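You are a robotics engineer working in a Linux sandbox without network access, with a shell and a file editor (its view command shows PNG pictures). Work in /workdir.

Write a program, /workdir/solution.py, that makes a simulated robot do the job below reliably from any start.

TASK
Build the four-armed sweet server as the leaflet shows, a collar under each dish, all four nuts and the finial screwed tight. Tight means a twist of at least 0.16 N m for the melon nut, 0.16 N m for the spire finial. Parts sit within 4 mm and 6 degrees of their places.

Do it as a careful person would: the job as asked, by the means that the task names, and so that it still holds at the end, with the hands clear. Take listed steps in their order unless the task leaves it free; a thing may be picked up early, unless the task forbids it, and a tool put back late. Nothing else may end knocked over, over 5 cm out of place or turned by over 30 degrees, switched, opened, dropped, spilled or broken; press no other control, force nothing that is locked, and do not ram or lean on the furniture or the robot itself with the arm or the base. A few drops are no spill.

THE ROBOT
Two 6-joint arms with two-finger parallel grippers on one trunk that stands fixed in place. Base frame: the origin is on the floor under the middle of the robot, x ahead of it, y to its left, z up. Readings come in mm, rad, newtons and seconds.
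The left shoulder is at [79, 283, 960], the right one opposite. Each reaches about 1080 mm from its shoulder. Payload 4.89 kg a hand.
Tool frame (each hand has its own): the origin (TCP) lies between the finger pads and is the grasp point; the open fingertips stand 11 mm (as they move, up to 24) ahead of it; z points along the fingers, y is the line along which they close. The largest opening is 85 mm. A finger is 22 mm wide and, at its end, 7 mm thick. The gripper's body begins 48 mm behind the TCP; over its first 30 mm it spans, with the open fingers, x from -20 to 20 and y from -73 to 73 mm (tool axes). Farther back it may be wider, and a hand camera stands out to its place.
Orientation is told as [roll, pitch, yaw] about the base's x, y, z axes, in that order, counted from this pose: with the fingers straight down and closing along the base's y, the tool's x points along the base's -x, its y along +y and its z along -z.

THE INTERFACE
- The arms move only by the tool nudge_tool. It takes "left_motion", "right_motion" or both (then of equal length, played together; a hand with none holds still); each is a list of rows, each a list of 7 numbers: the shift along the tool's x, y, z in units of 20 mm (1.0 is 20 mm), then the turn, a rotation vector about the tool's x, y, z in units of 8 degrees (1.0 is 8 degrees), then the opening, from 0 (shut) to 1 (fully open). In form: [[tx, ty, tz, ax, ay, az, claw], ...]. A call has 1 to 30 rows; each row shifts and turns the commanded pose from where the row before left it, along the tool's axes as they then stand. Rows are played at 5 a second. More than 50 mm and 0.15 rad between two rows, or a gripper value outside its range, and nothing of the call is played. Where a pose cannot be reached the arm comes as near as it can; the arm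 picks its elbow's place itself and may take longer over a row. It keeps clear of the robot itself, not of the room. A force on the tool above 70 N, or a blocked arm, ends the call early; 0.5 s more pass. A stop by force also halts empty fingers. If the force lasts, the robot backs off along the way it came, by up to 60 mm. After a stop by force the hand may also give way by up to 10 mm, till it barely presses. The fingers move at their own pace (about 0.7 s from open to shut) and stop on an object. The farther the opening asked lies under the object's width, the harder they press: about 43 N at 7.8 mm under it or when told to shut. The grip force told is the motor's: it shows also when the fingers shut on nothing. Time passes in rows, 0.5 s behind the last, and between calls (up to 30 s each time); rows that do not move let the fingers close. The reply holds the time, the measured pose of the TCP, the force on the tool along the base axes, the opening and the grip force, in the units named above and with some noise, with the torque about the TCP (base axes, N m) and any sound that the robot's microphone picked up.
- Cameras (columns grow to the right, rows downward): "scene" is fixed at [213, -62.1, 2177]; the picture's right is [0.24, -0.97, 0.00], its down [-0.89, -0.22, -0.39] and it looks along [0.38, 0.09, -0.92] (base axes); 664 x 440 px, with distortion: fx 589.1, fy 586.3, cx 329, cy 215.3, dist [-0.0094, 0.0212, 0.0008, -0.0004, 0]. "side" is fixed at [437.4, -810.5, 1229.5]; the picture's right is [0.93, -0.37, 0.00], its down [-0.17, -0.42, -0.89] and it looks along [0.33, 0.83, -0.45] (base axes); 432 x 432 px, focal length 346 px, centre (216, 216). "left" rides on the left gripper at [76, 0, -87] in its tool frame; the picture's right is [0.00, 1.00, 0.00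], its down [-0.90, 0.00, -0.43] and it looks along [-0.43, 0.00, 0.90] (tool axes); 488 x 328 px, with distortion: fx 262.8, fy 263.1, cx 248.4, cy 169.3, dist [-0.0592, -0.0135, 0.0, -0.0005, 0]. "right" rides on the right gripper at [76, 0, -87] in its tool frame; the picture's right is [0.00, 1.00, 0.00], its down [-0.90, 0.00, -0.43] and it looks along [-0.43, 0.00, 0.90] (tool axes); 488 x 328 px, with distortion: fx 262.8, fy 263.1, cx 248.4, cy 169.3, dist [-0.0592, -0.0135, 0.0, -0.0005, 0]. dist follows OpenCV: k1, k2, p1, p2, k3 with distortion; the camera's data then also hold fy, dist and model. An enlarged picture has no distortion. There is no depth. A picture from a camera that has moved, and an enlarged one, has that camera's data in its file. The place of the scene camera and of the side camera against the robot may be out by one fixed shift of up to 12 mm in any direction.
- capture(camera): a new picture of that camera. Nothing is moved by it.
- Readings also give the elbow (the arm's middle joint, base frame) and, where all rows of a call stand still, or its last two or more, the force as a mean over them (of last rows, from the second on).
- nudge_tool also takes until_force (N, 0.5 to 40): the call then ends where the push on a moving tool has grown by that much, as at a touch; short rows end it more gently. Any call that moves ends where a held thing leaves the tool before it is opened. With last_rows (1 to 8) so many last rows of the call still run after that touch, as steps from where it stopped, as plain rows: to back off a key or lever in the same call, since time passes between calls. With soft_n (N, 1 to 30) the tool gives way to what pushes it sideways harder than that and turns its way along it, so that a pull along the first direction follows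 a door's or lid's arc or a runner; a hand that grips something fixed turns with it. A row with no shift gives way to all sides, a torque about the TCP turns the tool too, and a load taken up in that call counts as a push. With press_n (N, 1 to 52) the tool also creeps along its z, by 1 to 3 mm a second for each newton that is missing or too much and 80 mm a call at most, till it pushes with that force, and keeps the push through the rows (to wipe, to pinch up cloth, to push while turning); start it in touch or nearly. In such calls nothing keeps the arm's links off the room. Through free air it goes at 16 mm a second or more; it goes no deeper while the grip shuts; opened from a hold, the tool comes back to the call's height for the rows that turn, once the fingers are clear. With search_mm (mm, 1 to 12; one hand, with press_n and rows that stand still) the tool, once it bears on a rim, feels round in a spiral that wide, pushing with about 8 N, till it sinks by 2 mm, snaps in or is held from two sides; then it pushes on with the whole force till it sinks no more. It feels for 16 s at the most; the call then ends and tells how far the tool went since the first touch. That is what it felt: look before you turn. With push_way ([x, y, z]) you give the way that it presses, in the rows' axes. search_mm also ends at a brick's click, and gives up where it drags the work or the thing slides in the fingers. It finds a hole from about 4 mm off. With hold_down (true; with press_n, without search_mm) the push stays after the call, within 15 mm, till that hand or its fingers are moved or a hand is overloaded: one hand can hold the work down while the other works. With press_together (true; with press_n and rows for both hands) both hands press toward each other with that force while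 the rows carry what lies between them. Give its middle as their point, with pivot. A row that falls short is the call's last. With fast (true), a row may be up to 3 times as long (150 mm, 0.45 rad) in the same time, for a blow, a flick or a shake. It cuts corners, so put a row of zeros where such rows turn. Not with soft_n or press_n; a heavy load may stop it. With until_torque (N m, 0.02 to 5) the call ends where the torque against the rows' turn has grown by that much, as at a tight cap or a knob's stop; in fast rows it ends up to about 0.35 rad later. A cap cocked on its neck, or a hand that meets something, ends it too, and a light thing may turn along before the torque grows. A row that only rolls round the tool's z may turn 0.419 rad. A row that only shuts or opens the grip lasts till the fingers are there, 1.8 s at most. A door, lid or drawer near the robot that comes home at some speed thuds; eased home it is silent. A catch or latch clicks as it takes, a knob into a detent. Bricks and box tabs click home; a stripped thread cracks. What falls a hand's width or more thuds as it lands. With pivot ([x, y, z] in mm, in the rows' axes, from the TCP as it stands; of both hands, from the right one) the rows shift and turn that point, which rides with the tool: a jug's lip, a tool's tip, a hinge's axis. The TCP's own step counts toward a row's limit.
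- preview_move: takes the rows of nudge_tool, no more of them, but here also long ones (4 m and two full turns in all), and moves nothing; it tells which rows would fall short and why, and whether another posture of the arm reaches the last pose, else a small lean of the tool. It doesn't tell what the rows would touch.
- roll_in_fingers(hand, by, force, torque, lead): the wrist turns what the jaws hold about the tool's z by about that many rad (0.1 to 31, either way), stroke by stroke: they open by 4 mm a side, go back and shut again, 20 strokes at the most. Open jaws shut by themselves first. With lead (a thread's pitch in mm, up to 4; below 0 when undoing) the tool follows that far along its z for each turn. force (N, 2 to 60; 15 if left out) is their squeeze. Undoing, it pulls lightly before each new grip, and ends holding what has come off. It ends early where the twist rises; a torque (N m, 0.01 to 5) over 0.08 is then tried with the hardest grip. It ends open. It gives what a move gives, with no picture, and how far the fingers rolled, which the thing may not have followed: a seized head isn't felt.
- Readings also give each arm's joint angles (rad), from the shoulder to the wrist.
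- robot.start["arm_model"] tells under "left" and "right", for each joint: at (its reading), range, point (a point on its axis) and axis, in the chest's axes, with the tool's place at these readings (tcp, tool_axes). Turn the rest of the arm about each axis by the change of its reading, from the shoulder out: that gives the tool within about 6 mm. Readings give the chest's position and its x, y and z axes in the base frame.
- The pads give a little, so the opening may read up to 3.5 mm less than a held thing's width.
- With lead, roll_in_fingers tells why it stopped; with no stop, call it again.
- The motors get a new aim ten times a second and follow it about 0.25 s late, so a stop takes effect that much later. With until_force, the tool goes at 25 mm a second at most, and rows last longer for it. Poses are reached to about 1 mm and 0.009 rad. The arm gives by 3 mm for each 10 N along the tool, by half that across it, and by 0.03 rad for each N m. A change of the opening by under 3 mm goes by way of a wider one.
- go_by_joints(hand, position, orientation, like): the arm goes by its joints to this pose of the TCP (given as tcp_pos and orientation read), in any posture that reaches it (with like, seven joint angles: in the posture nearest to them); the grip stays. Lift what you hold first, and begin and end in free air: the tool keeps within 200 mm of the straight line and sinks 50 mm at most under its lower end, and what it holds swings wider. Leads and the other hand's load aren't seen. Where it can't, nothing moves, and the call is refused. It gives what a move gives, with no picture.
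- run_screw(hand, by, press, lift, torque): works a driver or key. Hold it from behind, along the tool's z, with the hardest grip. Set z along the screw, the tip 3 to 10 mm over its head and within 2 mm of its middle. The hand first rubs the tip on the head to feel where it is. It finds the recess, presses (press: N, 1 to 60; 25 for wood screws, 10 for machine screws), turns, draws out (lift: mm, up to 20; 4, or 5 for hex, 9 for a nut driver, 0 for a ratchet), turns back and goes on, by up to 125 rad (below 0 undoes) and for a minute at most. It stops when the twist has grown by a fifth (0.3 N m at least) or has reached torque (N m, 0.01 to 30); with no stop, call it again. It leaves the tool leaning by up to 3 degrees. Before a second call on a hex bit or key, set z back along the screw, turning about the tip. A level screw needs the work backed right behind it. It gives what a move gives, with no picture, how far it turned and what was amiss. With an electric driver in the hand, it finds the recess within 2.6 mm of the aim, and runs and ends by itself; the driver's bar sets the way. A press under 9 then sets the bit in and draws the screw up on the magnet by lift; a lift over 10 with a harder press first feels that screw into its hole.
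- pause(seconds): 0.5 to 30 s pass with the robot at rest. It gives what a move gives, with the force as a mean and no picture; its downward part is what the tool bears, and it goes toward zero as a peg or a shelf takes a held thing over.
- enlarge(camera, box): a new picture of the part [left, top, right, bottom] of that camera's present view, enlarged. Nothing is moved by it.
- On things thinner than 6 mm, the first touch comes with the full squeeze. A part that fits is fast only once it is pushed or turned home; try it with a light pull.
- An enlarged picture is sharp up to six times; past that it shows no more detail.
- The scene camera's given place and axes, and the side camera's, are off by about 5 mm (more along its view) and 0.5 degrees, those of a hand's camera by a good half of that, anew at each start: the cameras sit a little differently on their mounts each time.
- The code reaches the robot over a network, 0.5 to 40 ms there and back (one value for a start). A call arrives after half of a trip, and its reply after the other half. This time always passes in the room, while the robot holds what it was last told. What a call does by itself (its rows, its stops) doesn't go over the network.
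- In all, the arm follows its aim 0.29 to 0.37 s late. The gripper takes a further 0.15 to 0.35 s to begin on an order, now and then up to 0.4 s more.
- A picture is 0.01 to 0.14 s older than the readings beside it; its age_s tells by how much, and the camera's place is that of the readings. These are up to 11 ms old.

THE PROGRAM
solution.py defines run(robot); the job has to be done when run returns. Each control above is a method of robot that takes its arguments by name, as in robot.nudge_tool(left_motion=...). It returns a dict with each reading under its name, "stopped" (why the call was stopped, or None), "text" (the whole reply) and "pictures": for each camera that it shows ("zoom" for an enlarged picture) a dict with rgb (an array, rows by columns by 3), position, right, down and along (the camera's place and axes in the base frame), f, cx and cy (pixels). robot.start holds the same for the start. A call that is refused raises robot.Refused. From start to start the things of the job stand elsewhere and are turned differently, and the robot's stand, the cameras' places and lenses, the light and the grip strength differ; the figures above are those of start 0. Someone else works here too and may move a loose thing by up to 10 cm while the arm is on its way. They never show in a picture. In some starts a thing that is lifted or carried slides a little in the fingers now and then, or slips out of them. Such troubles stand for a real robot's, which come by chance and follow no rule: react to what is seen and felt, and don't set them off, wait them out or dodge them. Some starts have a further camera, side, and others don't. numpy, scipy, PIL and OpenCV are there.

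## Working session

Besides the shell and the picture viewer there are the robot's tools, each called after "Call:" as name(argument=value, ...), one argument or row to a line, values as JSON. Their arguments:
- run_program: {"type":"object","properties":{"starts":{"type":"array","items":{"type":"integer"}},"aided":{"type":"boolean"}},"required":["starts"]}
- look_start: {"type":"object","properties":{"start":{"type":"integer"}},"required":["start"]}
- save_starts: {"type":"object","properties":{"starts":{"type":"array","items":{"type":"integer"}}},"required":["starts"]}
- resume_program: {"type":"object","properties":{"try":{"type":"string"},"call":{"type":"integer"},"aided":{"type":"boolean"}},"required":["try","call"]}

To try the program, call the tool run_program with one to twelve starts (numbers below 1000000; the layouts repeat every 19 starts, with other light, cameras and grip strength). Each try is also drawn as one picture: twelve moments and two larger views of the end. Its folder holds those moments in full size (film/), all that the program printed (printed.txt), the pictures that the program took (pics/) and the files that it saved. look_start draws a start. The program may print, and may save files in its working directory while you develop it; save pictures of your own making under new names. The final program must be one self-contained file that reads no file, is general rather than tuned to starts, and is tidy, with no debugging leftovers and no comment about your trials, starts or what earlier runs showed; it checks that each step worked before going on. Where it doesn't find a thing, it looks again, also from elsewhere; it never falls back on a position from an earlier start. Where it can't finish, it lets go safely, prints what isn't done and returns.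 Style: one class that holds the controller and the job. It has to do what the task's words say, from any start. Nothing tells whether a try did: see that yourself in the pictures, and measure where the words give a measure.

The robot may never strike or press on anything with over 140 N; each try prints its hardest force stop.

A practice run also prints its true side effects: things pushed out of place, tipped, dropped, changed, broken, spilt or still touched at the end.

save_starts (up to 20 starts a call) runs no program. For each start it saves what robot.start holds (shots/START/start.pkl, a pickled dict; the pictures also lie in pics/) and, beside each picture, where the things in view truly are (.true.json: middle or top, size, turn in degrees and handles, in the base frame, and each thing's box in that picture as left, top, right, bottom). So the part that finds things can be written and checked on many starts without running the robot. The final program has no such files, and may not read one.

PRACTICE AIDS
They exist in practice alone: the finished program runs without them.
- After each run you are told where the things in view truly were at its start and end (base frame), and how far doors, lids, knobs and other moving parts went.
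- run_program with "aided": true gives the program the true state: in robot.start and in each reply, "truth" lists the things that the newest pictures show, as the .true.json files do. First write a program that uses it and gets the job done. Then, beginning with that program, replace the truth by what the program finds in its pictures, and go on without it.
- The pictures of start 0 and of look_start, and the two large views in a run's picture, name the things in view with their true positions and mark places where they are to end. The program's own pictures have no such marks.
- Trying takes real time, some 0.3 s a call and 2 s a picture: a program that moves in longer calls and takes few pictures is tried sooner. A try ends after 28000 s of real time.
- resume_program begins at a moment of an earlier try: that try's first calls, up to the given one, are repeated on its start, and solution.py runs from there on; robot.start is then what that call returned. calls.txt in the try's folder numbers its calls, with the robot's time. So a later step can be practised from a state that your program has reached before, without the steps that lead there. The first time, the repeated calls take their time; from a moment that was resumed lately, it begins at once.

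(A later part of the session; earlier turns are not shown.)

```bash
cd /workdir && cat src/b_vision.py src/c_survey.py
```

```text
# ---------------------------------------------------------------- pictures

def view_of(picture):
    """A picture with its camera's pose. hidden marks the pixels that are to be ignored."""
    axes = Rotation.from_matrix(np.c_[picture["right"], picture["down"], picture["along"]]).as_matrix()
    rgb = picture["rgb"]
    return Record(pose=frame(picture["position"], axes), f=picture["f"], rgb=rgb, tones=tones(rgb),
                  centre=np.array([picture["cx"], picture["cy"]]), hidden=np.zeros(rgb.shape[:2], np.uint8))


def changed(record, **fields):
    return Record(**{**vars(record), **fields})


def project(view, points):
    q = carried(inv(view.pose), points)
    return view.centre + view.f * q[..., :2] / np.maximum(q[..., 2:], 1.0)


def on_plane(view, pixels, z):
    """Where the rays through these pixels meet the level z."""
    flat = (np.asarray(pixels, float) - view.centre) / view.f
    rays = np.concatenate([flat, np.ones_like(flat[..., :1])], -1) @ view.pose[:3, :3].T
    return view.pose[:3, 3] + rays * (z - view.pose[2, 3]) / np.minimum(rays[..., 2:], -1e-3)


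def scale_at(view, point):
    """Pixels to the mm."""
    return view.f / max(carried(inv(view.pose), point)[2], 1.0)


def in_picture(view, pixels, margin=2):
    size = np.array(view.rgb.shape[1::-1])
    return ((pixels >= margin) & (pixels <= size - 1 - margin)).all(-1)


def tones(rgb, blur=0.9):
    """Brightness and two hues on a log scale, so that exposure and colour cast drop out."""
    r, g, b = cv2.split(np.log(cv2.GaussianBlur(rgb.astype(np.float32), (0, 0), blur) + 14))
    return cv2.merge([(r + g + b) / 3, 1.5 * (r - g), 1.5 * (g - b)])


def sample(image, pixels):
    pixels = np.asarray(pixels, np.float32)
    return cv2.remap(image, pixels[..., 0], pixels[..., 1], cv2.INTER_LINEAR,
                     borderMode=cv2.BORDER_REPLICATE)


def paint(mask, pixels):
    hull = cv2.convexHull(np.round(np.clip(pixels, -3e4, 3e4) * 16).astype(np.int32))
    cv2.fillConvexPoly(mask, hull, 1, shift=4)


def shadow(view, pieces, pose):
    """The pixels that a body covers."""
    mask = np.zeros(view.rgb.shape[:2], np.uint8)
    for piece in pieces:
        paint(mask, project(view, carried(pose, piece)))
    return mask


def covered(mask, pixels):
    column, row = np.clip(np.round(pixels), 0, np.array(mask.shape[::-1]) - 1).astype(int).T
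    return mask[row, column] > 0


def along_loop(loop, pixels, spacing):
    """Evenly spaced points of a closed line, with its direction at each."""
    run = np.r_[0, np.cumsum(norm(np.roll(pixels, -1, 0) - pixels, axis=1) + 1e-9)]
    marks = np.linspace(0, run[-1], int(np.clip(run[-1] / spacing, 8, 400)), endpoint=False)
    side = np.searchsorted(run, marks, "right") - 1
    step = (np.roll(loop, -1, 0) - loop)[side]
    return loop[side] + step * ((marks - run[side]) / np.diff(run)[side])[:, None], unit(step + 1e-9)


def traced(view, pose, points, ways):
    """The pixels of edge points and the edge's normals in the picture."""
    pixels = project(view, carried(pose, points))
    along = unit(project(view, carried(pose, points + 0.01 * ways)) - pixels + 1e-12)
    return pixels, np.c_[along[:, 1], -along[:, 0]]


def outline(view, body, pose, spacing=5):
    """The body's edges that show in a view, as points and directions in its own frame."""
    mask, edges = shadow(view, body.pieces, pose), []
    for piece in body.pieces:
        pixels = project(view, carried(pose, piece))
        hull = cv2.convexHull(pixels.astype(np.float32), returnPoints=False)[:, 0]
        points, ways = along_loop(piece[hull], pixels[hull], spacing)
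        pixels, normals = traced(view, pose, points, ways)
        free = ~covered(mask, pixels + 1.8 * normals)
        edges.append(np.c_[points, ways][free])
    eye = carried(inv(pose), view.pose[:3, 3])
    for crease in body.creases:
        if eye[2] > crease[0, 2] + 5:
            points, ways = along_loop(crease, project(view, carried(pose, crease)), spacing)
            above = [p for p in body.pieces if not body.hollow
                     and p[:, 2].min() > crease[0, 2] - 0.1 and p[:, 2].max() > crease[0, 2] + 0.1]
            hidden = covered(shadow(view, above, pose), project(view, carried(pose, points)))
            edges.append(np.c_[points, ways][~hidden])
    edges = np.vstack(edges)
    pixels = project(view, carried(pose, edges[:, :3]))
    edges = edges[in_picture(view, pixels, 4) & ~covered(view.hidden, pixels)]
    return edges[:, :3], edges[:, 3:]


def nearest_edges(view, pixels, normals, reach):
    """For each pixel, the offset of the best edge along its normal, and that edge's strength."""
    offsets = np.arange(-reach - 1, reach + 1.01, 0.5)
    profile = sample(view.tones, pixels[:, None] + normals[:, None] * offsets[:, None])
    slope, offsets = norm(profile[:, 2:] - profile[:, :-2], axis=2), offsets[1:-1]
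    inner = slope[:, 1:-1]
    peaks = (inner >= slope[:, :-2]) & (inner >= slope[:, 2:])
    merit = peaks * np.sqrt(inner) * np.exp(-0.7 * (offsets[1:-1] / reach) ** 2)
    rows, best = np.arange(len(pixels)), merit.argmax(1) + 1
    low, top, high = (slope[rows, best + k] for k in (-1, 0, 1))
    fine = np.clip(0.25 * (low - high) / np.minimum(low - 2 * top + high, -1e-6), -0.25, 0.25)
    return offsets[best] + fine, np.clip(top / 0.06 - 0.25, 0, 1) * (merit.max(1) > 0)


def edge_maps(view, cell, count=12):
    """For each direction, how clear an edge across it lies in each cell of the picture."""
    dx, dy = (cv2.Sobel(view.tones, cv2.CV_32F, *d, scale=0.125) for d in ((1, 0), (0, 1)))
    xx, xy, yy = (dx * dx).sum(2), (dx * dy).sum(2), (dy * dy).sum(2)
    clear = np.clip(np.sqrt(xx + yy) / 0.07 - 0.2, 0, 1)
    double = np.arctan2(2 * xy, xx - yy)
    maps = []
    for a in np.arange(count) * 2 * np.pi / count:
        one = clear * np.maximum(np.cos(double - a), 0) ** 4
        one = cv2.GaussianBlur(cv2.dilate(one.astype(np.float32), np.ones((cell, cell))), (0, 0), 0.5 * cell)
        maps.append(one[::cell, ::cell])
    return np.array(maps)


def best_shift(view, maps, cell, body, pose, reach):
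    """Slides the body's edges over the picture: the best score and the pose that goes with it."""
    points, ways = outline(view, body, pose, spacing=max(5, 2 * cell))
    if len(points) < 12:
        return 0.0, pose
    pixels, normals = traced(view, pose, points, ways)
    kinds = np.round(np.arctan2(normals[:, 1], normals[:, 0]) / np.pi * len(maps)).astype(int) % len(maps)
    middle = carried(pose, points.mean(0))
    n = int(np.ceil(reach * scale_at(view, middle) / cell))
    padded = np.pad(maps, ((0, 0), (n, n + 1), (n, n + 1)))
    total = sum(padded[k, v:v + 2 * n + 1, u:u + 2 * n + 1]
                for k, (u, v) in zip(kinds, np.round(pixels / cell).astype(int))) / len(points)
    row, column = np.unravel_index(total.argmax(), total.shape)
    moved = on_plane(view, project(view, middle) + cell * np.array([column - n, row - n]), middle[2])
    return total.max(), shifted(pose, moved - middle)


def fit(views, body, pose, spread, search=0.0, variants=(), about=(0, 0, 0), reaches=(1.6, 1.0, 0.6, 0.5)):
    """Fits a body's edges to the views. Gives its pose and the share of the edges that were found.

    spread holds how far the pose may be out along and round the base axes, turning about the body's
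    point `about`. With search, the pose and its variants are first slid that far over the first view.
    """
    prior, spread = pose, np.maximum(spread, 1e-6)
    if search:
        cell = max(1, round(0.5 * scale_at(views[0], pose[:3, 3])))
        maps = edge_maps(views[0], cell)
        pose = max((best_shift(views[0], maps, cell, body, p, search) for p in (pose, *variants)),
                   key=lambda tried: tried[0])[1]
    pivot = frame(about)
    for reach in reaches:
        centre = carried(pose, np.array(about, float))
        rows, misses, weights, hits = [], [], [], []
        for view in views:
            points, ways = outline(view, body, pose)
            if len(points) < 12:
                continue
            pixels, normals = traced(view, pose, points, ways)
            scale = scale_at(view, centre)
            offsets, strength = nearest_edges(view, pixels, normals, max(reach * scale, 2.0))
            world = carried(pose, points)
            pull = np.stack([((project(view, world + 0.01 * axis) - pixels) * normals).sum(1)
                             for axis in (X, Y, Z)], 1) * 100 / scale
            rows.append(np.c_[pull, np.cross(world - centre, pull)])
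            misses.append(offsets / scale)
            weights.append(strength)
            hits.append(strength * (np.abs(offsets) < max(0.35 * scale, 1.2)))
        if not rows:
            return pose, 0.0
        rows, misses, weights = np.vstack(rows), np.concatenate(misses), np.concatenate(weights)
        drift = np.r_[(pose @ pivot - prior @ pivot)[:3, 3], turn_of(pose[:3, :3] @ prior[:3, :3].T)]
        step = np.zeros(6)
        for _ in range(8):
            trust = weights / (1 + ((misses - rows @ step) / (0.35 * reach)) ** 2) / 0.5 ** 2
            step = np.linalg.solve((rows.T * trust) @ rows + np.diag(spread ** -2),
                                   (rows.T * trust) @ misses - drift / spread ** 2)
        pose = frame(centre + step[:3], step[3:]) @ frame(-centre) @ pose
    return pose, float(np.concatenate(hits).mean())


# ---------------------------------------------------------------- finding things on the table

def overhead(views, table, scale=1.2):
    """Joins views from one place into a single one that looks straight down on the table."""
    (near, far), (right, left) = (480, 1240), (-900, 840)
    eye = views[0].pose[:3, 3]
    width, height = int((left - right) * scale), int((far - near) * scale)
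    top = Record(pose=frame(eye, np.c_[-Y, -X, -Z]), f=scale * (eye[2] - table),
                 centre=scale * np.array([left - eye[1], far - eye[0]]))
    ground = on_plane(top, np.dstack(np.meshgrid(np.arange(width), np.arange(height))), table)
    colours, filled = np.ones((height, width, 3), np.float32), np.zeros((height, width), bool)
    for view in views:
        pixels = project(view, ground)
        seen = in_picture(view, pixels, -1.5) & (sample(view.hidden, pixels) == 0)
        patch = sample(view.rgb, pixels)[seen] + 1.0
        if filled[seen].any():
            patch *= np.median((colours[seen] / patch)[filled[seen]], 0)
        colours[seen], filled[seen] = patch, True
    colours[~filled] = np.median(colours[filled], 0)
    top.rgb, top.hidden = np.clip(colours, 0, 255).astype(np.uint8), (~filled).astype(np.uint8)
    top.tones = tones(top.rgb)
    return top


def cropped(view, point, radius):
    """The part of a view round a point, and the slice of the picture that it takes."""
    middle, half = project(view, point), radius * scale_at(view, point)
    size = np.array(view.rgb.shape[1::-1])
    low, high = np.clip(middle - half, 0, size - 2).astype(int), np.clip(middle + half, 2, size).astype(int)
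    window = np.s_[low[1]:high[1], low[0]:high[0]]
    return Record(pose=view.pose, f=view.f, centre=view.centre - low, rgb=view.rgb[window],
                  tones=view.tones[window], hidden=view.hidden[window]), window


def unlike_wood(view):
    """How each pixel's tones differ from those of the table top round it."""
    offset, gain = np.array([3, -0.5, -0.5]), np.array([80, 120, 120])
    small = cv2.resize(view.tones, None, fx=0.125, fy=0.125, interpolation=cv2.INTER_AREA)
    wood = cv2.medianBlur(np.clip((small - offset) * gain, 0, 255).astype(np.uint8), 41) / gain + offset
    return view.tones - cv2.resize(wood.astype(np.float32), view.rgb.shape[1::-1])


def front_edge(top, table):
    """The x of the table's front edge, where the hue changes all along a row."""
    height, width = top.rgb.shape[:2]
    xs = on_plane(top, np.c_[np.zeros(height), np.arange(height)], table)[:, 0]
    hues = top.tones[:, width // 4:-width // 4, 1:]
    return xs[np.argmax(np.median(norm(hues - np.roll(hues, 12, 0), axis=2), 1) * (xs < 700))] + 5


def leaflet_outline(top, on_table):
    """The pixels round the leaflet, the one large pale patch over the table; None if it isn't seen."""
    blue = top.rgb[..., 2]
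    pale = (blue > 1.7 * np.median(blue[on_table])) & on_table
    pale = cv2.morphologyEx(pale.astype(np.uint8), cv2.MORPH_OPEN, np.ones((7, 7)))
    patches = [cv2.convexHull(c) for c in cv2.findContours(pale, cv2.RETR_EXTERNAL, cv2.CHAIN_APPROX_SIMPLE)[0]]
    patches = [p for p in patches if cv2.contourArea(p) > 12000 and p[:, 0, 1].min() < 150
               and abs(p[:, 0, 0].mean() / blue.shape[1] - 0.5) < 0.25]
    return cv2.convexHull(np.vstack(patches))[:, 0] if patches else None


def cover(view, stuff, body, pose, reach):
    """Slides a body's shadow over a map of stuff: how well it is filled at best, and where."""
    place = pose[:3, 3]
    near, window = cropped(view, place, norm(body.skin, axis=1).max() + reach + 12)
    inside = shadow(near, body.pieces, pose)
    if inside.sum() < 50:
        return 0.0, pose
    around = cv2.dilate(inside, np.ones((11, 11))) - cv2.dilate(inside, np.ones((3, 3)))
    u, v, width, height = cv2.boundingRect(around)
    pattern = (inside / inside.sum() - around / max(around.sum(), 1))[v:v + height, u:u + width]
    n = int(reach * scale_at(view, place))
    area = np.pad(stuff[window], n)[v:v + height + 2 * n, u:u + width + 2 * n]
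    _, score, _, corner = cv2.minMaxLoc(cv2.matchTemplate(area, pattern.astype(np.float32), cv2.TM_CCORR))
    return score, shifted(pose, on_plane(near, project(near, place) + corner - n, place[2]) - place)


def peaks(stuff, blur, least):
    smooth = cv2.GaussianBlur(stuff, (0, 0), blur)
    tops = (smooth == cv2.dilate(smooth, np.ones((4 * blur, 4 * blur)))) & (smooth > least)
    return np.argwhere(tops)[:, ::-1]


def matches_for(top, table, stuff, kind):
    """Tries a kind of part on every patch of its stuff. The score counts both filling and edges."""
    body, poses = SHAPES[kind], rests(kind)
    size = norm(np.ptp(body.skin, axis=0)[:2]) / 2
    for seed in on_plane(top, peaks(stuff, 20 if size > 60 else 10, 0.12), table):
        tries = [cover(top, stuff, body, shifted(rest, seed), 0.8 * size) for rest in poses]
        for filled, pose in sorted(tries, key=lambda tried: -tried[0])[:4]:
            if filled > (0.05 if body.hollow else 0.3):
                spread = (5, 5, 0.1, 0.01, 0.01, 0.1) if len(poses) > 1 else (5, 5, 0.1, 0, 0, 0)
                pose, share = fit([cropped(top, pose[:3, 3], 2 * size + 60)[0]], body, pose, spread,
                                  search=size * body.hollow, reaches=(4, 3, 2, 1.5))
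                filled = cover(top, stuff, body, pose, 1)[0]
                yield Record(kind=kind, pose=pose, score=share + (0.3 + filled / 2 if body.hollow else filled))


def find_things(top, table, free, counts):
    """The best matches for so many things of each kind in the free pixels of an overhead view."""
    light, red, yellow = cv2.split(unlike_wood(top))
    glare = np.clip((light - 0.45) / 0.25, 0, 1)
    brass = np.maximum(np.clip((yellow - 0.1) / 0.25, 0, 1), glare)
    steel = np.maximum(np.clip((-red - 0.03) / 0.12, 0, 1) * (yellow < 0.35), glare)
    stuffs = {"small dish": steel, "large dish": steel, "rack": np.clip((light - 0.1) / 0.2, 0, 1)}
    free, wanted, found = free.astype(np.uint8), dict(counts), []
    for group in (["base"], ["large dish", "small dish"], ["column"], ["arm"], ["rack"],
                  ["collar", "finial", "nut"]):
        matches = [match for kind in group if wanted.get(kind)
                   for match in matches_for(top, table, stuffs.get(kind, brass) * free, kind)]
        for match in sorted(matches, key=lambda match: -match.score):
            taken = shadow(top, SHAPES[match.kind].pieces, match.pose)
            if wanted[match.kind] and match.score > 0.95 and free[taken > 0].mean() > 0.7:
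                found.append(match)
                wanted[match.kind] -= 1
                free &= 1 - cv2.dilate(taken, np.ones((5, 5)))
    return found
```

```bash
cd /workdir && cat src/d_arms.py && sed -n 1,270p src/e_builder.py
```

```text
# ---------------------------------------------------------------- the arms and hands
# A hand's frame is its tool frame turned so that z points back to the wrist and the camera sits at -x.

SIDES = {"left": 1, "right": -1}
TOOL_AXES = np.array([-1, 1, -1])
SHOULDER = np.array([60.0, -420.0, 960.0])
UPPER_ARM, FOREARM, WRIST_STEP, WRIST_SIDE, HAND_LENGTH = 425.0, 392.0, 100.0, 134.0, 242.0
FULL_GAP = 85.0
CAMERA_MOUNT = frame((-76.3, 0, 86.55), -Y * 25.47 * DEG) @ frame(turn=np.c_[Y, X, -Z])


def posture(hand, poses):
    """For poses of a hand: the reach that is left (below 0: none), the last joint's angle, and
    the centres of balls that make up the wrist and forearm. The left arm mirrors the right one."""
    mirror = np.array([1, -SIDES[hand], 1])
    at, across, along = poses[..., :3, 3] * mirror, -poses[..., :3, 0] * mirror, -poses[..., :3, 2] * mirror
    wrist = at - HAND_LENGTH * along - SHOULDER
    bearing = np.arctan2(wrist[..., 1], wrist[..., 0]) - np.arcsin(
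        np.minimum(WRIST_SIDE / norm(wrist[..., :2], axis=-1), 1))
    outward = np.stack([np.cos(bearing), np.sin(bearing), 0 * bearing], -1)
    sideways = np.cross(Z, outward)
    step = unit(np.cross(along, sideways))
    knuckle = wrist - WRIST_STEP * step
    end = knuckle - WRIST_SIDE * sideways
    span = norm(end, axis=-1)
    roll = np.arctan2(-(across * np.cross(along, step)).sum(-1), -(across * step).sum(-1))
    slack = np.minimum.reduce([UPPER_ARM + FOREARM - span, span - 220, (2.98 - abs(roll)) * 600,
                               (-along[..., 2] - 0.3) * 600])
    rise = np.sqrt(np.maximum(UPPER_ARM ** 2 - (span / 2 + 15) ** 2, 0))[..., None]
    elbow = end / 2 + rise * np.cross(unit(end), sideways)
    balls = [wrist, (wrist + knuckle) / 2, knuckle + 10 * sideways]
    balls += [knuckle + (end - knuckle) * t for t in (0.35, 0.7, 1.05)] + [end + (elbow - end) * t for t in (0.15, 0.3)]
    return Record(slack=slack, roll=roll, balls=(np.stack(balls, -2) + SHOULDER) * mirror)


def finger_reach(gap):
    """How far the fingertips stand ahead of the TCP."""
    return np.sqrt(57.5 ** 2 - (gap / 2 - 5.5) ** 2) - 33


def hand_boxes(gap):
    """Opposite corners of boxes round a hand: four at the fingers, four at their links, then the body."""
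    y, z = gap / 2, -finger_reach(gap)
    halves = [((-11, y, z), (11, y + 7.5, z + 38)), ((-11, y + 6, z + 6), (11, y + 14, z + 40)),
              ((-19, y + 1, z + 37), (19, y + 28, z + 52)), ((-20, min(y + 1, 20), z + 48), (20, max(62, y + 33), 95))]
    boxes = [np.multiply(half, (1, side, 1)) for half in halves for side in (1, -1)]
    boxes += [((-20, -30, 48), (20, 30, 80)), ((-38, -38, 78), (38, 38, 250)), ((-100, -18, 82), (54, 18, 118))]
    return np.sort(np.array(boxes, float), axis=1)


def room(hand, pose, boxes, points, table):
    """How far each box of the hand, and last the wrist, stays from the points and the table."""
    balls = posture(hand, pose).balls
    near = points[(abs(points[:, :2] - pose[:2, 3]) < 420).all(1)]
    local = carried(inv(pose), near)
    local = local[((local > boxes.min((0, 1)) - 25) & (local < boxes.max((0, 1)) + 25)).all(1)]
    outside = np.maximum(np.maximum(boxes[:, :1] - local, local - boxes[:, 1:]), 0)
    gaps = np.sqrt((outside ** 2).sum(2).min(1, initial=25 ** 2))
    lowest = pose[2, 3] + (boxes * pose[2, :3]).min(1).sum(1)
    high = near[near[:, 2] > balls[:, 2].min() - 75]
    wrist = min(norm(high - balls[:, None], axis=2).min(initial=75), balls[:, 2].min() - table) - 50
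    return np.r_[np.minimum(gaps, lowest - table), wrist]


def awkwardness(hand, poses, gap, points, table):
    """A cost for taking the hand through these poses: infinite where it lacks reach or room."""
    slack = posture(hand, np.array(poses)).slack.min()
    if slack < 8:
        return np.inf
    boxes, cost = hand_boxes(gap), max(50 - slack, 0) / 25
    for pose in poses:
        gaps = room(hand, pose, boxes, points, table)
        if gaps[:4].min() < 0.6 or gaps[4:].min() < 3:
            return np.inf
        cost += (np.exp(-gaps[:4] / 3).sum() + 4 * np.exp(-gaps[4:] / 6).sum()) / 2
    return cost


def sweep(hand, start, goal):
    """Poses along a straight line, with the last joint turning evenly within its range."""
    tip = swing(start[:3, 2], goal[:3, 2])
    first, last = posture(hand, np.array([start, goal])).roll
    way = (goal - start)[:3, 3]
    steps = int(max(norm(way) / 35, (norm(tip) + abs(last - first)) / 0.13)) + 1
    poses = []
    for share in np.arange(1, steps + 1) / steps:
        pose = shifted(turned(start, share * tip), share * way)
        missing = first + share * (last - first) - posture(hand, pose).roll
        poses.append(pose @ spun(SIDES[hand] * missing))
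    return poses


def raised(hand, pose, height):
    """The pose lifted to a height, and drawn toward the shoulder as far as the reach demands."""
    pose = shifted(pose, Z * max(height - pose[2, 3], 0))
    inward = unit((SHOULDER * (1, -SIDES[hand], 1) - pose[:3, 3]) * (1, 1, 0))
    options = np.array([shifted(pose, inward * d) for d in range(0, 200, 10)])
    return options[np.argmax(posture(hand, options).slack > 7)]


def route(hand, start, goal, boxes, points, table):
    """The lowest clear way between two poses, or None."""
    margin = min(12, *(room(hand, end, boxes, points, table).min() - 1 for end in (start, goal)))
    for height in table + np.array([0, 50, 75, 100, 130, 170, 210, 250, 300, 360]):
        corners = [start, raised(hand, start, height), raised(hand, goal, height), goal]
        path = [pose for a, b in zip(corners, corners[1:]) if not np.allclose(a, b) for pose in sweep(hand, a, b)]
        checks = path + [between(a, b, 0.5) for a, b in zip([start] + path, path)]
        if all(posture(hand, pose).slack > 1 and room(hand, pose, boxes, points, table).min() > margin
               for pose in checks):
            return path
    return None


# ---------------------------------------------------------------- grips

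def pinch(at, width, drop, axis=None):
    """A place to pinch a part: how wide it is there, and how far the fingertips may reach below."""
    return Record(at=np.array(at, float), width=width, drop=drop, axis=axis)


PINCHES = {
    "base": [pinch((0, 0, 152), 5.8, 15)],
    "arm": [pinch((4, 0, 27), 12.2, 5.2, Y), pinch((ARM_SPAN, 0, 26.2), 22.9, 8, X)],
    "column": [pinch((0, 0, 72), 23.0, 12)],
    "collar": [pinch((0, 0, 9.3), 28.2, 7.6)],
    "nut": [pinch((0, 0, 15), 24.5, 9)],
    "finial": [pinch((0, 0, 17), 25.4, 10)],
}
WALLS = {"small dish": 38.0, "large dish": 53.0}
WALL_SLOPE = 27 * DEG
LEANS = np.array([0, 12, -12, 22, -22, 30, -30, 38, -38, 46, -46]) * DEG
ROUND = [spun(a) for a in np.arange(24) * 15 * DEG]


def grips(part, table):
    """Ways to hold a part. The hand poses of one grip differ by a turn about a round part's axis."""
    if part.kind in WALLS:
        at_wall = frame((0, WALLS[part.kind], 8), -X * WALL_SLOPE) @ frame((0, 0, finger_reach(4)))
        for flip in (0, np.pi):
            yield Record(poses=[part.pose @ turn @ at_wall @ spun(flip) for turn in ROUND], width=4, lean=0, spare=False)
        return
    for lean, (rank, place) in product(LEANS, enumerate(PINCHES[part.kind])):
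        at = carried(part.pose, place.at)
        if place.axis is None and abs(part.pose[2, 2]) > 0.9:
            groups = [[turn[:3, 1] for turn in ROUND]]
        else:
            axis = unit(np.cross(Z, part.pose[:3, 2])) if place.axis is None else part.pose[:3, :3] @ place.axis
            groups = [[axis], [-axis]] if abs(axis[2]) < 0.3 else []
        offset = 6 * np.clip(lean / (30 * DEG), -1, 1)
        depth = (min(place.drop, at[2] - table - 1.5) - (11 - abs(offset)) * abs(np.sin(lean))) / np.cos(lean)
        hold = frame(turn=Y * lean) @ frame((-offset, 0, finger_reach(place.width) - depth))
        for axes in groups:
            across = [unit(np.cross(y, Z)) for y in axes]
            yield Record(poses=[frame(at, np.c_[x, y, np.cross(x, y)]) @ hold for x, y in zip(across, axes)],
                         width=place.width, lean=abs(lean), spare=rank > 0)


# ---------------------------------------------------------------- the controller and the job

NOMINAL_TABLE = 740.0
OPENING = 9.0       # how much wider than a part the fingers open
HOVER = 60.0        # how far a hand stands back from its grip to look
LIFT = 28.0         # how far a part is lifted straight up before it is carried
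GOOD_FIT = 0.35     # the share of a part's edges that has to be seen
TWIST = 0.24        # N m, with a margin over the 0.16 that counts as tight


class Builder:
    """A step that goes wrong raises RuntimeError; the job then looks over the table and carries on."""

    def __init__(self, robot):
        self.robot, self.readings = robot, dict(robot.start)
        self.lenses = {name: view_of(robot.start["pictures"][name]) for name in ("scene", *SIDES)}
        self.camera_shifts = {hand: (self.pose(hand) @ CAMERA_MOUNT - self.lenses[hand].pose)[:3, 3] for hand in SIDES}
        self.camera_errors = {hand: np.eye(4) for hand in SIDES}
        self.claws = {hand: 1.0 for hand in SIDES}
        self.table, self.front, self.leaflet = NOMINAL_TABLE, None, np.zeros((0, 3))
        self.loose, self.racks, self.landmarks = [], [], []
        self.stacks, self.tips = {}, {}
        self.site, self.held = None, None

    # ------------------------------------------------ moving

    def call(self, control, **arguments):
        reply = getattr(self.robot, control)(**arguments)
        self.readings.update(reply)
        return reply

    def pose(self, hand):
        turn = Rotation.from_euler("xyz", self.readings[hand + "_orientation"]).as_matrix()
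        return frame(self.readings[hand + "_tcp_pos"], turn)

    def force(self, hand):
        return np.array(self.readings[hand + "_ft_force"])

    def gap(self, hand):
        return self.readings[hand + "_finger_gap"]

    def slide(self, hand, poses, stride=48.0, **options):
        """Moves along straight lines through the poses. Gives the reason if it was stopped."""
        rows, last = [], self.pose(hand)
        for pose in poses:
            count = int(max(norm((pose - last)[:3, 3]) / stride, norm(turn_of(inv(last) @ pose)) / 0.148)) + 1
            marks = [between(last, pose, k / count) for k in range(count + 1)]
            for step in (inv(a) @ b for a, b in zip(marks, marks[1:])):
                rows.append(np.r_[step[:3, 3] * TOOL_AXES / 20, turn_of(step) * TOOL_AXES / (8 * DEG),
                                  self.claws[hand]].tolist())
            last = pose
        for first in range(0, len(rows), 30):
            stopped = self.call("nudge_tool", **{hand + "_motion": rows[first:first + 30]}, **options)["stopped"]
            if stopped:
                return stopped
        return None

    def go(self, hand, pose):
        """A short move to a pose. It lands more truly than rows do."""
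        stopped = self.call("go_by_joints", hand=hand, position=pose[:3, 3].tolist(),
                            orientation=Rotation.from_matrix(pose[:3, :3]).as_euler("xyz").tolist(),
                            like=list(self.readings[hand + "_joint angles"]))["stopped"]
        if stopped:
            raise RuntimeError(f"the {hand} arm was stopped: {stopped}")

    def travel(self, hand, goal):
        """Takes a hand, and what it holds, over everything else to a pose."""
        boxes = hand_boxes(max(self.gap(hand), self.claws[hand] * FULL_GAP))
        if self.holds(hand):
            boxes = np.r_[boxes, [corners_of(carried(self.held.grip, SHAPES[self.held.part.kind].skin))[[0, -1]]]]
        path = route(hand, self.pose(hand), goal, boxes, self.obstacles(), self.table)
        if path is None:
            raise RuntimeError(f"no clear way for the {hand} hand")
        stopped = self.slide(hand, path)
        if stopped:
            raise RuntimeError(f"the {hand} arm was stopped: {stopped}")
        self.go(hand, goal)

    def set_fingers(self, hand, gap):
        self.claws[hand] = min(gap / FULL_GAP, 1.0)
        self.call("nudge_tool", **{hand + "_motion": [[0, 0, 0, 0, 0, 0, self.claws[hand]]]})

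    def park(self, hand):
        rest = frame((400, 520 * SIDES[hand], self.table + 280))
        if norm((self.pose(hand) - rest)[:3, 3]) > 20:
            self.travel(hand, rest)

    def make_way_for(self, hand):
        self.park("left" if hand == "right" else "right")

    # ------------------------------------------------ what is where

    def holds(self, hand):
        return self.held is not None and self.held.hand == hand

    def things(self, but=()):
        """All that stands on the table or is mounted, without what is held."""
        but = [*but, self.held and self.held.part]
        things = self.loose + self.racks + [part for stack in self.stacks.values() for part in stack]
        return [thing for thing in things if not any(thing is other for other in but)]

    def obstacles(self, but=(), also=()):
        return np.vstack([self.leaflet] + [points_of(thing) for thing in self.things(but) + list(also)])

    def scene_error(self, place):
        """How far the scene camera is out at a place, going by things that a hand camera saw too."""
        if not self.landmarks:
            return np.zeros(3)
        places, errors = np.array(self.landmarks).swapaxes(0, 1)
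        return np.average(errors, 0, 1 / (norm(places[:, :2] - place[:2], axis=1) + 30) ** 3)

    def update(self, part, pose):
        """Takes a hand camera's word for a part's pose, and corrects the scene camera's by it."""
        if part.sighting is not None:
            self.landmarks.append((part.sighting[:3, 3], (pose - part.sighting)[:3, 3] * (1, 1, 0)))
        part.pose, part.sighting = pose, None
        for thing in self.loose + self.racks:
            if thing.sighting is not None:
                thing.pose = shifted(thing.sighting, self.scene_error(thing.sighting[:3, 3]))
                thing.pose[2, 3] += self.table - thing.table

    def scene_views(self):
        """The scene camera's whole picture, then enlarged tiles of it where the table is."""
        lens = self.lenses["scene"]
        size = np.array(lens.rgb.shape[1::-1])
        pixels = project(lens, block(range(520, 1200, 20), range(-820, 780, 20), [self.table]))
        tiles = np.unique(pixels[in_picture(lens, pixels, 0)] // (size // 4), axis=0).astype(int)
        boxes = [np.r_[0, 0, size]] + [np.r_[tile, tile + 1] * np.tile(size // 4, 2) for tile in tiles]
        return [view_of(self.robot.enlarge(camera="scene", box=box.tolist())["pictures"]["zoom"]) for box in boxes]

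    def survey(self):
        """Finds the loose parts, the rack and the leaflet from above."""
        for hand in SIDES:
            self.park(hand)
        top = overhead(self.scene_views(), self.table)
        self.front = front_edge(top, self.table)
        xs = on_plane(top, np.c_[np.zeros(len(top.rgb)), np.arange(len(top.rgb))], self.table)[:, :1]
        free = (xs > self.front - 25) & (top.hidden == 0)
        corners, taken = leaflet_outline(top, free), np.zeros_like(top.hidden)
        if corners is not None:
            paint(taken, corners)
            foot = along_loop(on_plane(top, corners, self.table), corners, 8)[0]
            self.leaflet = np.vstack([foot + self.scene_error(foot.mean(0)) + Z * z for z in range(0, 330, 10)])
        wanted = dict(COUNTS)
        for part in (part for stack in self.stacks.values() for part in stack):
            wanted[part.kind] -= 1
            taken |= shadow(top, SHAPES[part.kind].pieces, shifted(part.pose, -self.scene_error(part.pose[:3, 3])))
        found = find_things(top, self.table, free & (cv2.dilate(taken, np.ones((7, 7))) == 0), wanted)
        for thing in found:
            thing.sighting, thing.table = thing.pose, self.table
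            thing.pose = shifted(thing.pose, self.scene_error(thing.pose[:3, 3]))
        self.loose = [thing for thing in found if thing.kind != "rack"]
        self.racks = [thing for thing in found if thing.kind == "rack"]

    # ------------------------------------------------ looking with a hand camera

    def hide(self, view, hand, pose, focus, but=()):
        """Marks what covers the view of a point: the fingers, what they hold and things in front."""
        pieces = [carried(pose, block(*box.T)) for box in hand_boxes(self.gap(hand))[:8]]
        if self.holds(hand) and not any(self.held.part is part for part in but):
            pieces += [carried(pose @ self.held.grip, piece) for piece in SHAPES[self.held.part.kind].pieces]
        eye = view.pose[:3, 3]
        for thing in self.things(but):
            if norm(thing.pose[:2, 3] - focus[:2]) < 250:
                own = [carried(thing.pose, piece[::1 + len(piece) // 40]) for piece in SHAPES[thing.kind].pieces]
                pieces += [piece for piece in own if piece[:, 2].max() > focus[2]
                           and 40 < norm(piece.mean(0) - eye) < norm(focus - eye) + 15]
        view.hidden = cv2.dilate(shadow(view, pieces, np.eye(4)), np.ones((5, 5)))

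    def snap(self, hand, points, margin, but=(), focus=None):
        """An enlarged view of these points."""
        lens = changed(self.lenses[hand], pose=self.pose(hand) @ CAMERA_MOUNT)
        size, pixels = np.array(lens.rgb.shape[1::-1]), project(lens, points)
        half = (np.ptp(pixels, axis=0) / 2 + margin * scale_at(lens, points.mean(0))) / size
        half = np.clip(half.max(), 1 / 12, 1 / 2) * size
        middle = np.clip((pixels.min(0) + pixels.max(0)) / 2, half, size - half)
        box = np.round(np.r_[middle - half, middle + half]).astype(int).tolist()
        view = view_of(self.robot.enlarge(camera=hand, box=box)["pictures"]["zoom"])
        view.hand = shifted(view.pose, self.camera_shifts[hand]) @ inv(CAMERA_MOUNT)
        view.pose = view.hand @ CAMERA_MOUNT @ self.camera_errors[hand]
        self.hide(view, hand, view.hand, points.mean(0) if focus is None else focus, but)
        return view

    def calibrate(self, hand):
        """Finds how a hand's camera sits, and the table's height, from many views of one small part."""
        easy = np.array([700, 330 * SIDES[hand]])
        part = min((p for p in self.loose if p.kind in ("collar", "column", "nut") and p.pose[2, 2] > 0.9),
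                   key=lambda p: norm(p.pose[:2, 3] - easy) + 250 * (p.kind != "collar"))
        body, top = SHAPES[part.kind], Z * SHAPES[part.kind].skin[:, 2].max()
        self.make_way_for(hand)
        views, pixels, shifts, pose = [], [], [], part.pose
        for yaw, lean, offset in [(0, 0, (0, 0, 150)), (0, 0, (0, 0, 55)), (0, 25, (55, 0, 70)), (0, -25, (20, 50, 70)),
                                  (95, 20, (20, -50, 70)), (95, -20, (60, 0, 60)), (150, 0, (0, 0, 70)),
                                  (-95, 20, (20, 50, 70)), (-95, -20, (0, 0, 120)), (-150, 0, (50, -40, 60))]:
            stand = frame(carried(pose, top)) @ spun(yaw * DEG) @ frame(turn=Y * lean * DEG) @ frame(offset)
            if awkwardness(hand, [stand], FULL_GAP, self.obstacles(), self.table) < 3:
                self.travel(hand, stand)
                search = 6 if views else 28
                view = self.snap(hand, carried(pose, body.skin), search + 3, [part])
                seen, share = fit([view], body, pose, (5, 5, 1, 0, 0, 0), search, about=top)
                if share > GOOD_FIT:
                    pose = shifted(seen, Z * (pose - seen)[2, 3])
                    views.append(view)
                    shifts.append((self.pose(hand) - view.hand)[:3, 3])
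                    pixels.append(project(view, carried(seen, top)))
        if len(views) < 6:
            raise RuntimeError(f"the {hand} camera lost sight of a {part.kind}")

        def misses(x):
            offsets = [(project(changed(v, pose=v.pose @ frame(x[:3], x[3:6])), x[6:]) - p) / scale_at(v, x[6:])
                       for v, p in zip(views, pixels)]
            return np.r_[np.ravel(offsets) / 0.2, x[:6] / (3, 3, 3, 0.006, 0.006, 0.006)]

        x = least_squares(misses, np.r_[np.zeros(6), carried(pose, top)], loss="soft_l1", x_scale="jac").x
        self.camera_errors[hand] = self.camera_errors[hand] @ frame(x[:3], x[3:6])
        self.camera_shifts[hand] = self.camera_shifts[hand] + np.mean(shifts, 0)
        foot = x[6:] + np.mean(shifts, 0) - top
        self.table = foot[2]
        self.update(part, frame(foot))

    def locate(self, hand, part):
        """Looks at a loose part from nearby and updates its pose."""
        view = self.snap(hand, points_of(part), 14, [part])
        kinds = THREADED if part.kind in THREADED and part.sighting is not None else [part.kind]
        upright = part.pose[2, 2] > 0.9
        spread = (4, 4, 0.3, 0, 0, 0) if upright else (4, 4, 1, 0.05, 0.05, 0.1)
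        spread = {"arm": (4, 4, 1.5, 0.03, 0.03, 0.1), "base": (4, 4, 0.3, 0, 0, 0.2)}.get(part.kind, spread)
        variants = [part.pose @ spun(a * 10 * DEG) for a in range(9)] if part.kind == "base" else ()
        about = SHAPES[part.kind].skin.mean(0)
        fits = {kind: fit([view], SHAPES[kind], part.pose, spread, 12, variants, about) for kind in kinds}
        kind = max(kinds, key=lambda kind: fits[kind][1])
        pose, share = fits[kind]
        if share < GOOD_FIT:
            raise RuntimeError(f"the {part.kind} isn't where it was")
        self.update(part, pose)
        part.kind = kind

    def measure_grip(self):
        """Finds how the held part sits between the fingers."""
        hand, part = self.held.hand, self.held.part
        if not -3.6 < self.gap(hand) - self.held.width < 3:
            raise RuntimeError(f"the {part.kind} has left the fingers")
        body = SHAPES[part.kind]
        view = self.snap(hand, carried(self.pose(hand) @ self.held.grip, body.skin), 8, [part])
        view.pose = inv(view.hand) @ view.pose
        about = carried(inv(self.held.grip), Z * (8 - finger_reach(self.held.width)))
        grip, share = fit([view], body, self.held.grip, (3, 1.5, 1.5, 0.05, 0.1, 0.05), 5, about=about,
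                          reaches=(2.5, 1.6, 1.0, 0.6, 0.5))
        if share < GOOD_FIT * 0.8:
            raise RuntimeError(f"the {part.kind} doesn't sit in the fingers as it should")
        self.held.grip = grip

    def lookouts(self, hand, pose, points, but, count):
        """Poses near this one from which the camera sees the points, from different sides."""
        obstacles, focus, options = self.obstacles(), points.mean(0), []
        for offset in product((-70, -35, 0, 35, 70), (-70, -35, 0, 35, 70), (0, 35)):
            stand = shifted(pose, offset)
            cost = awkwardness(hand, [stand], self.gap(hand), obstacles, self.table)
            if self.holds(hand):
                load = carried(stand @ self.held.grip, SHAPES[self.held.part.kind].skin)
                low, high = corners_of(load, 8)[[0, -1]]
                cost += 99 * ((obstacles > low) & (obstacles < high)).all(1).any()
            if cost < 20:
                view = changed(self.lenses[hand], pose=stand @ CAMERA_MOUNT)
                self.hide(view, hand, stand, focus, but)
                pixels = project(view, points)
                seen = in_picture(view, pixels, 20) & ~covered(view.hidden, pixels)
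                ray = view.pose[:3, 3] - focus
```

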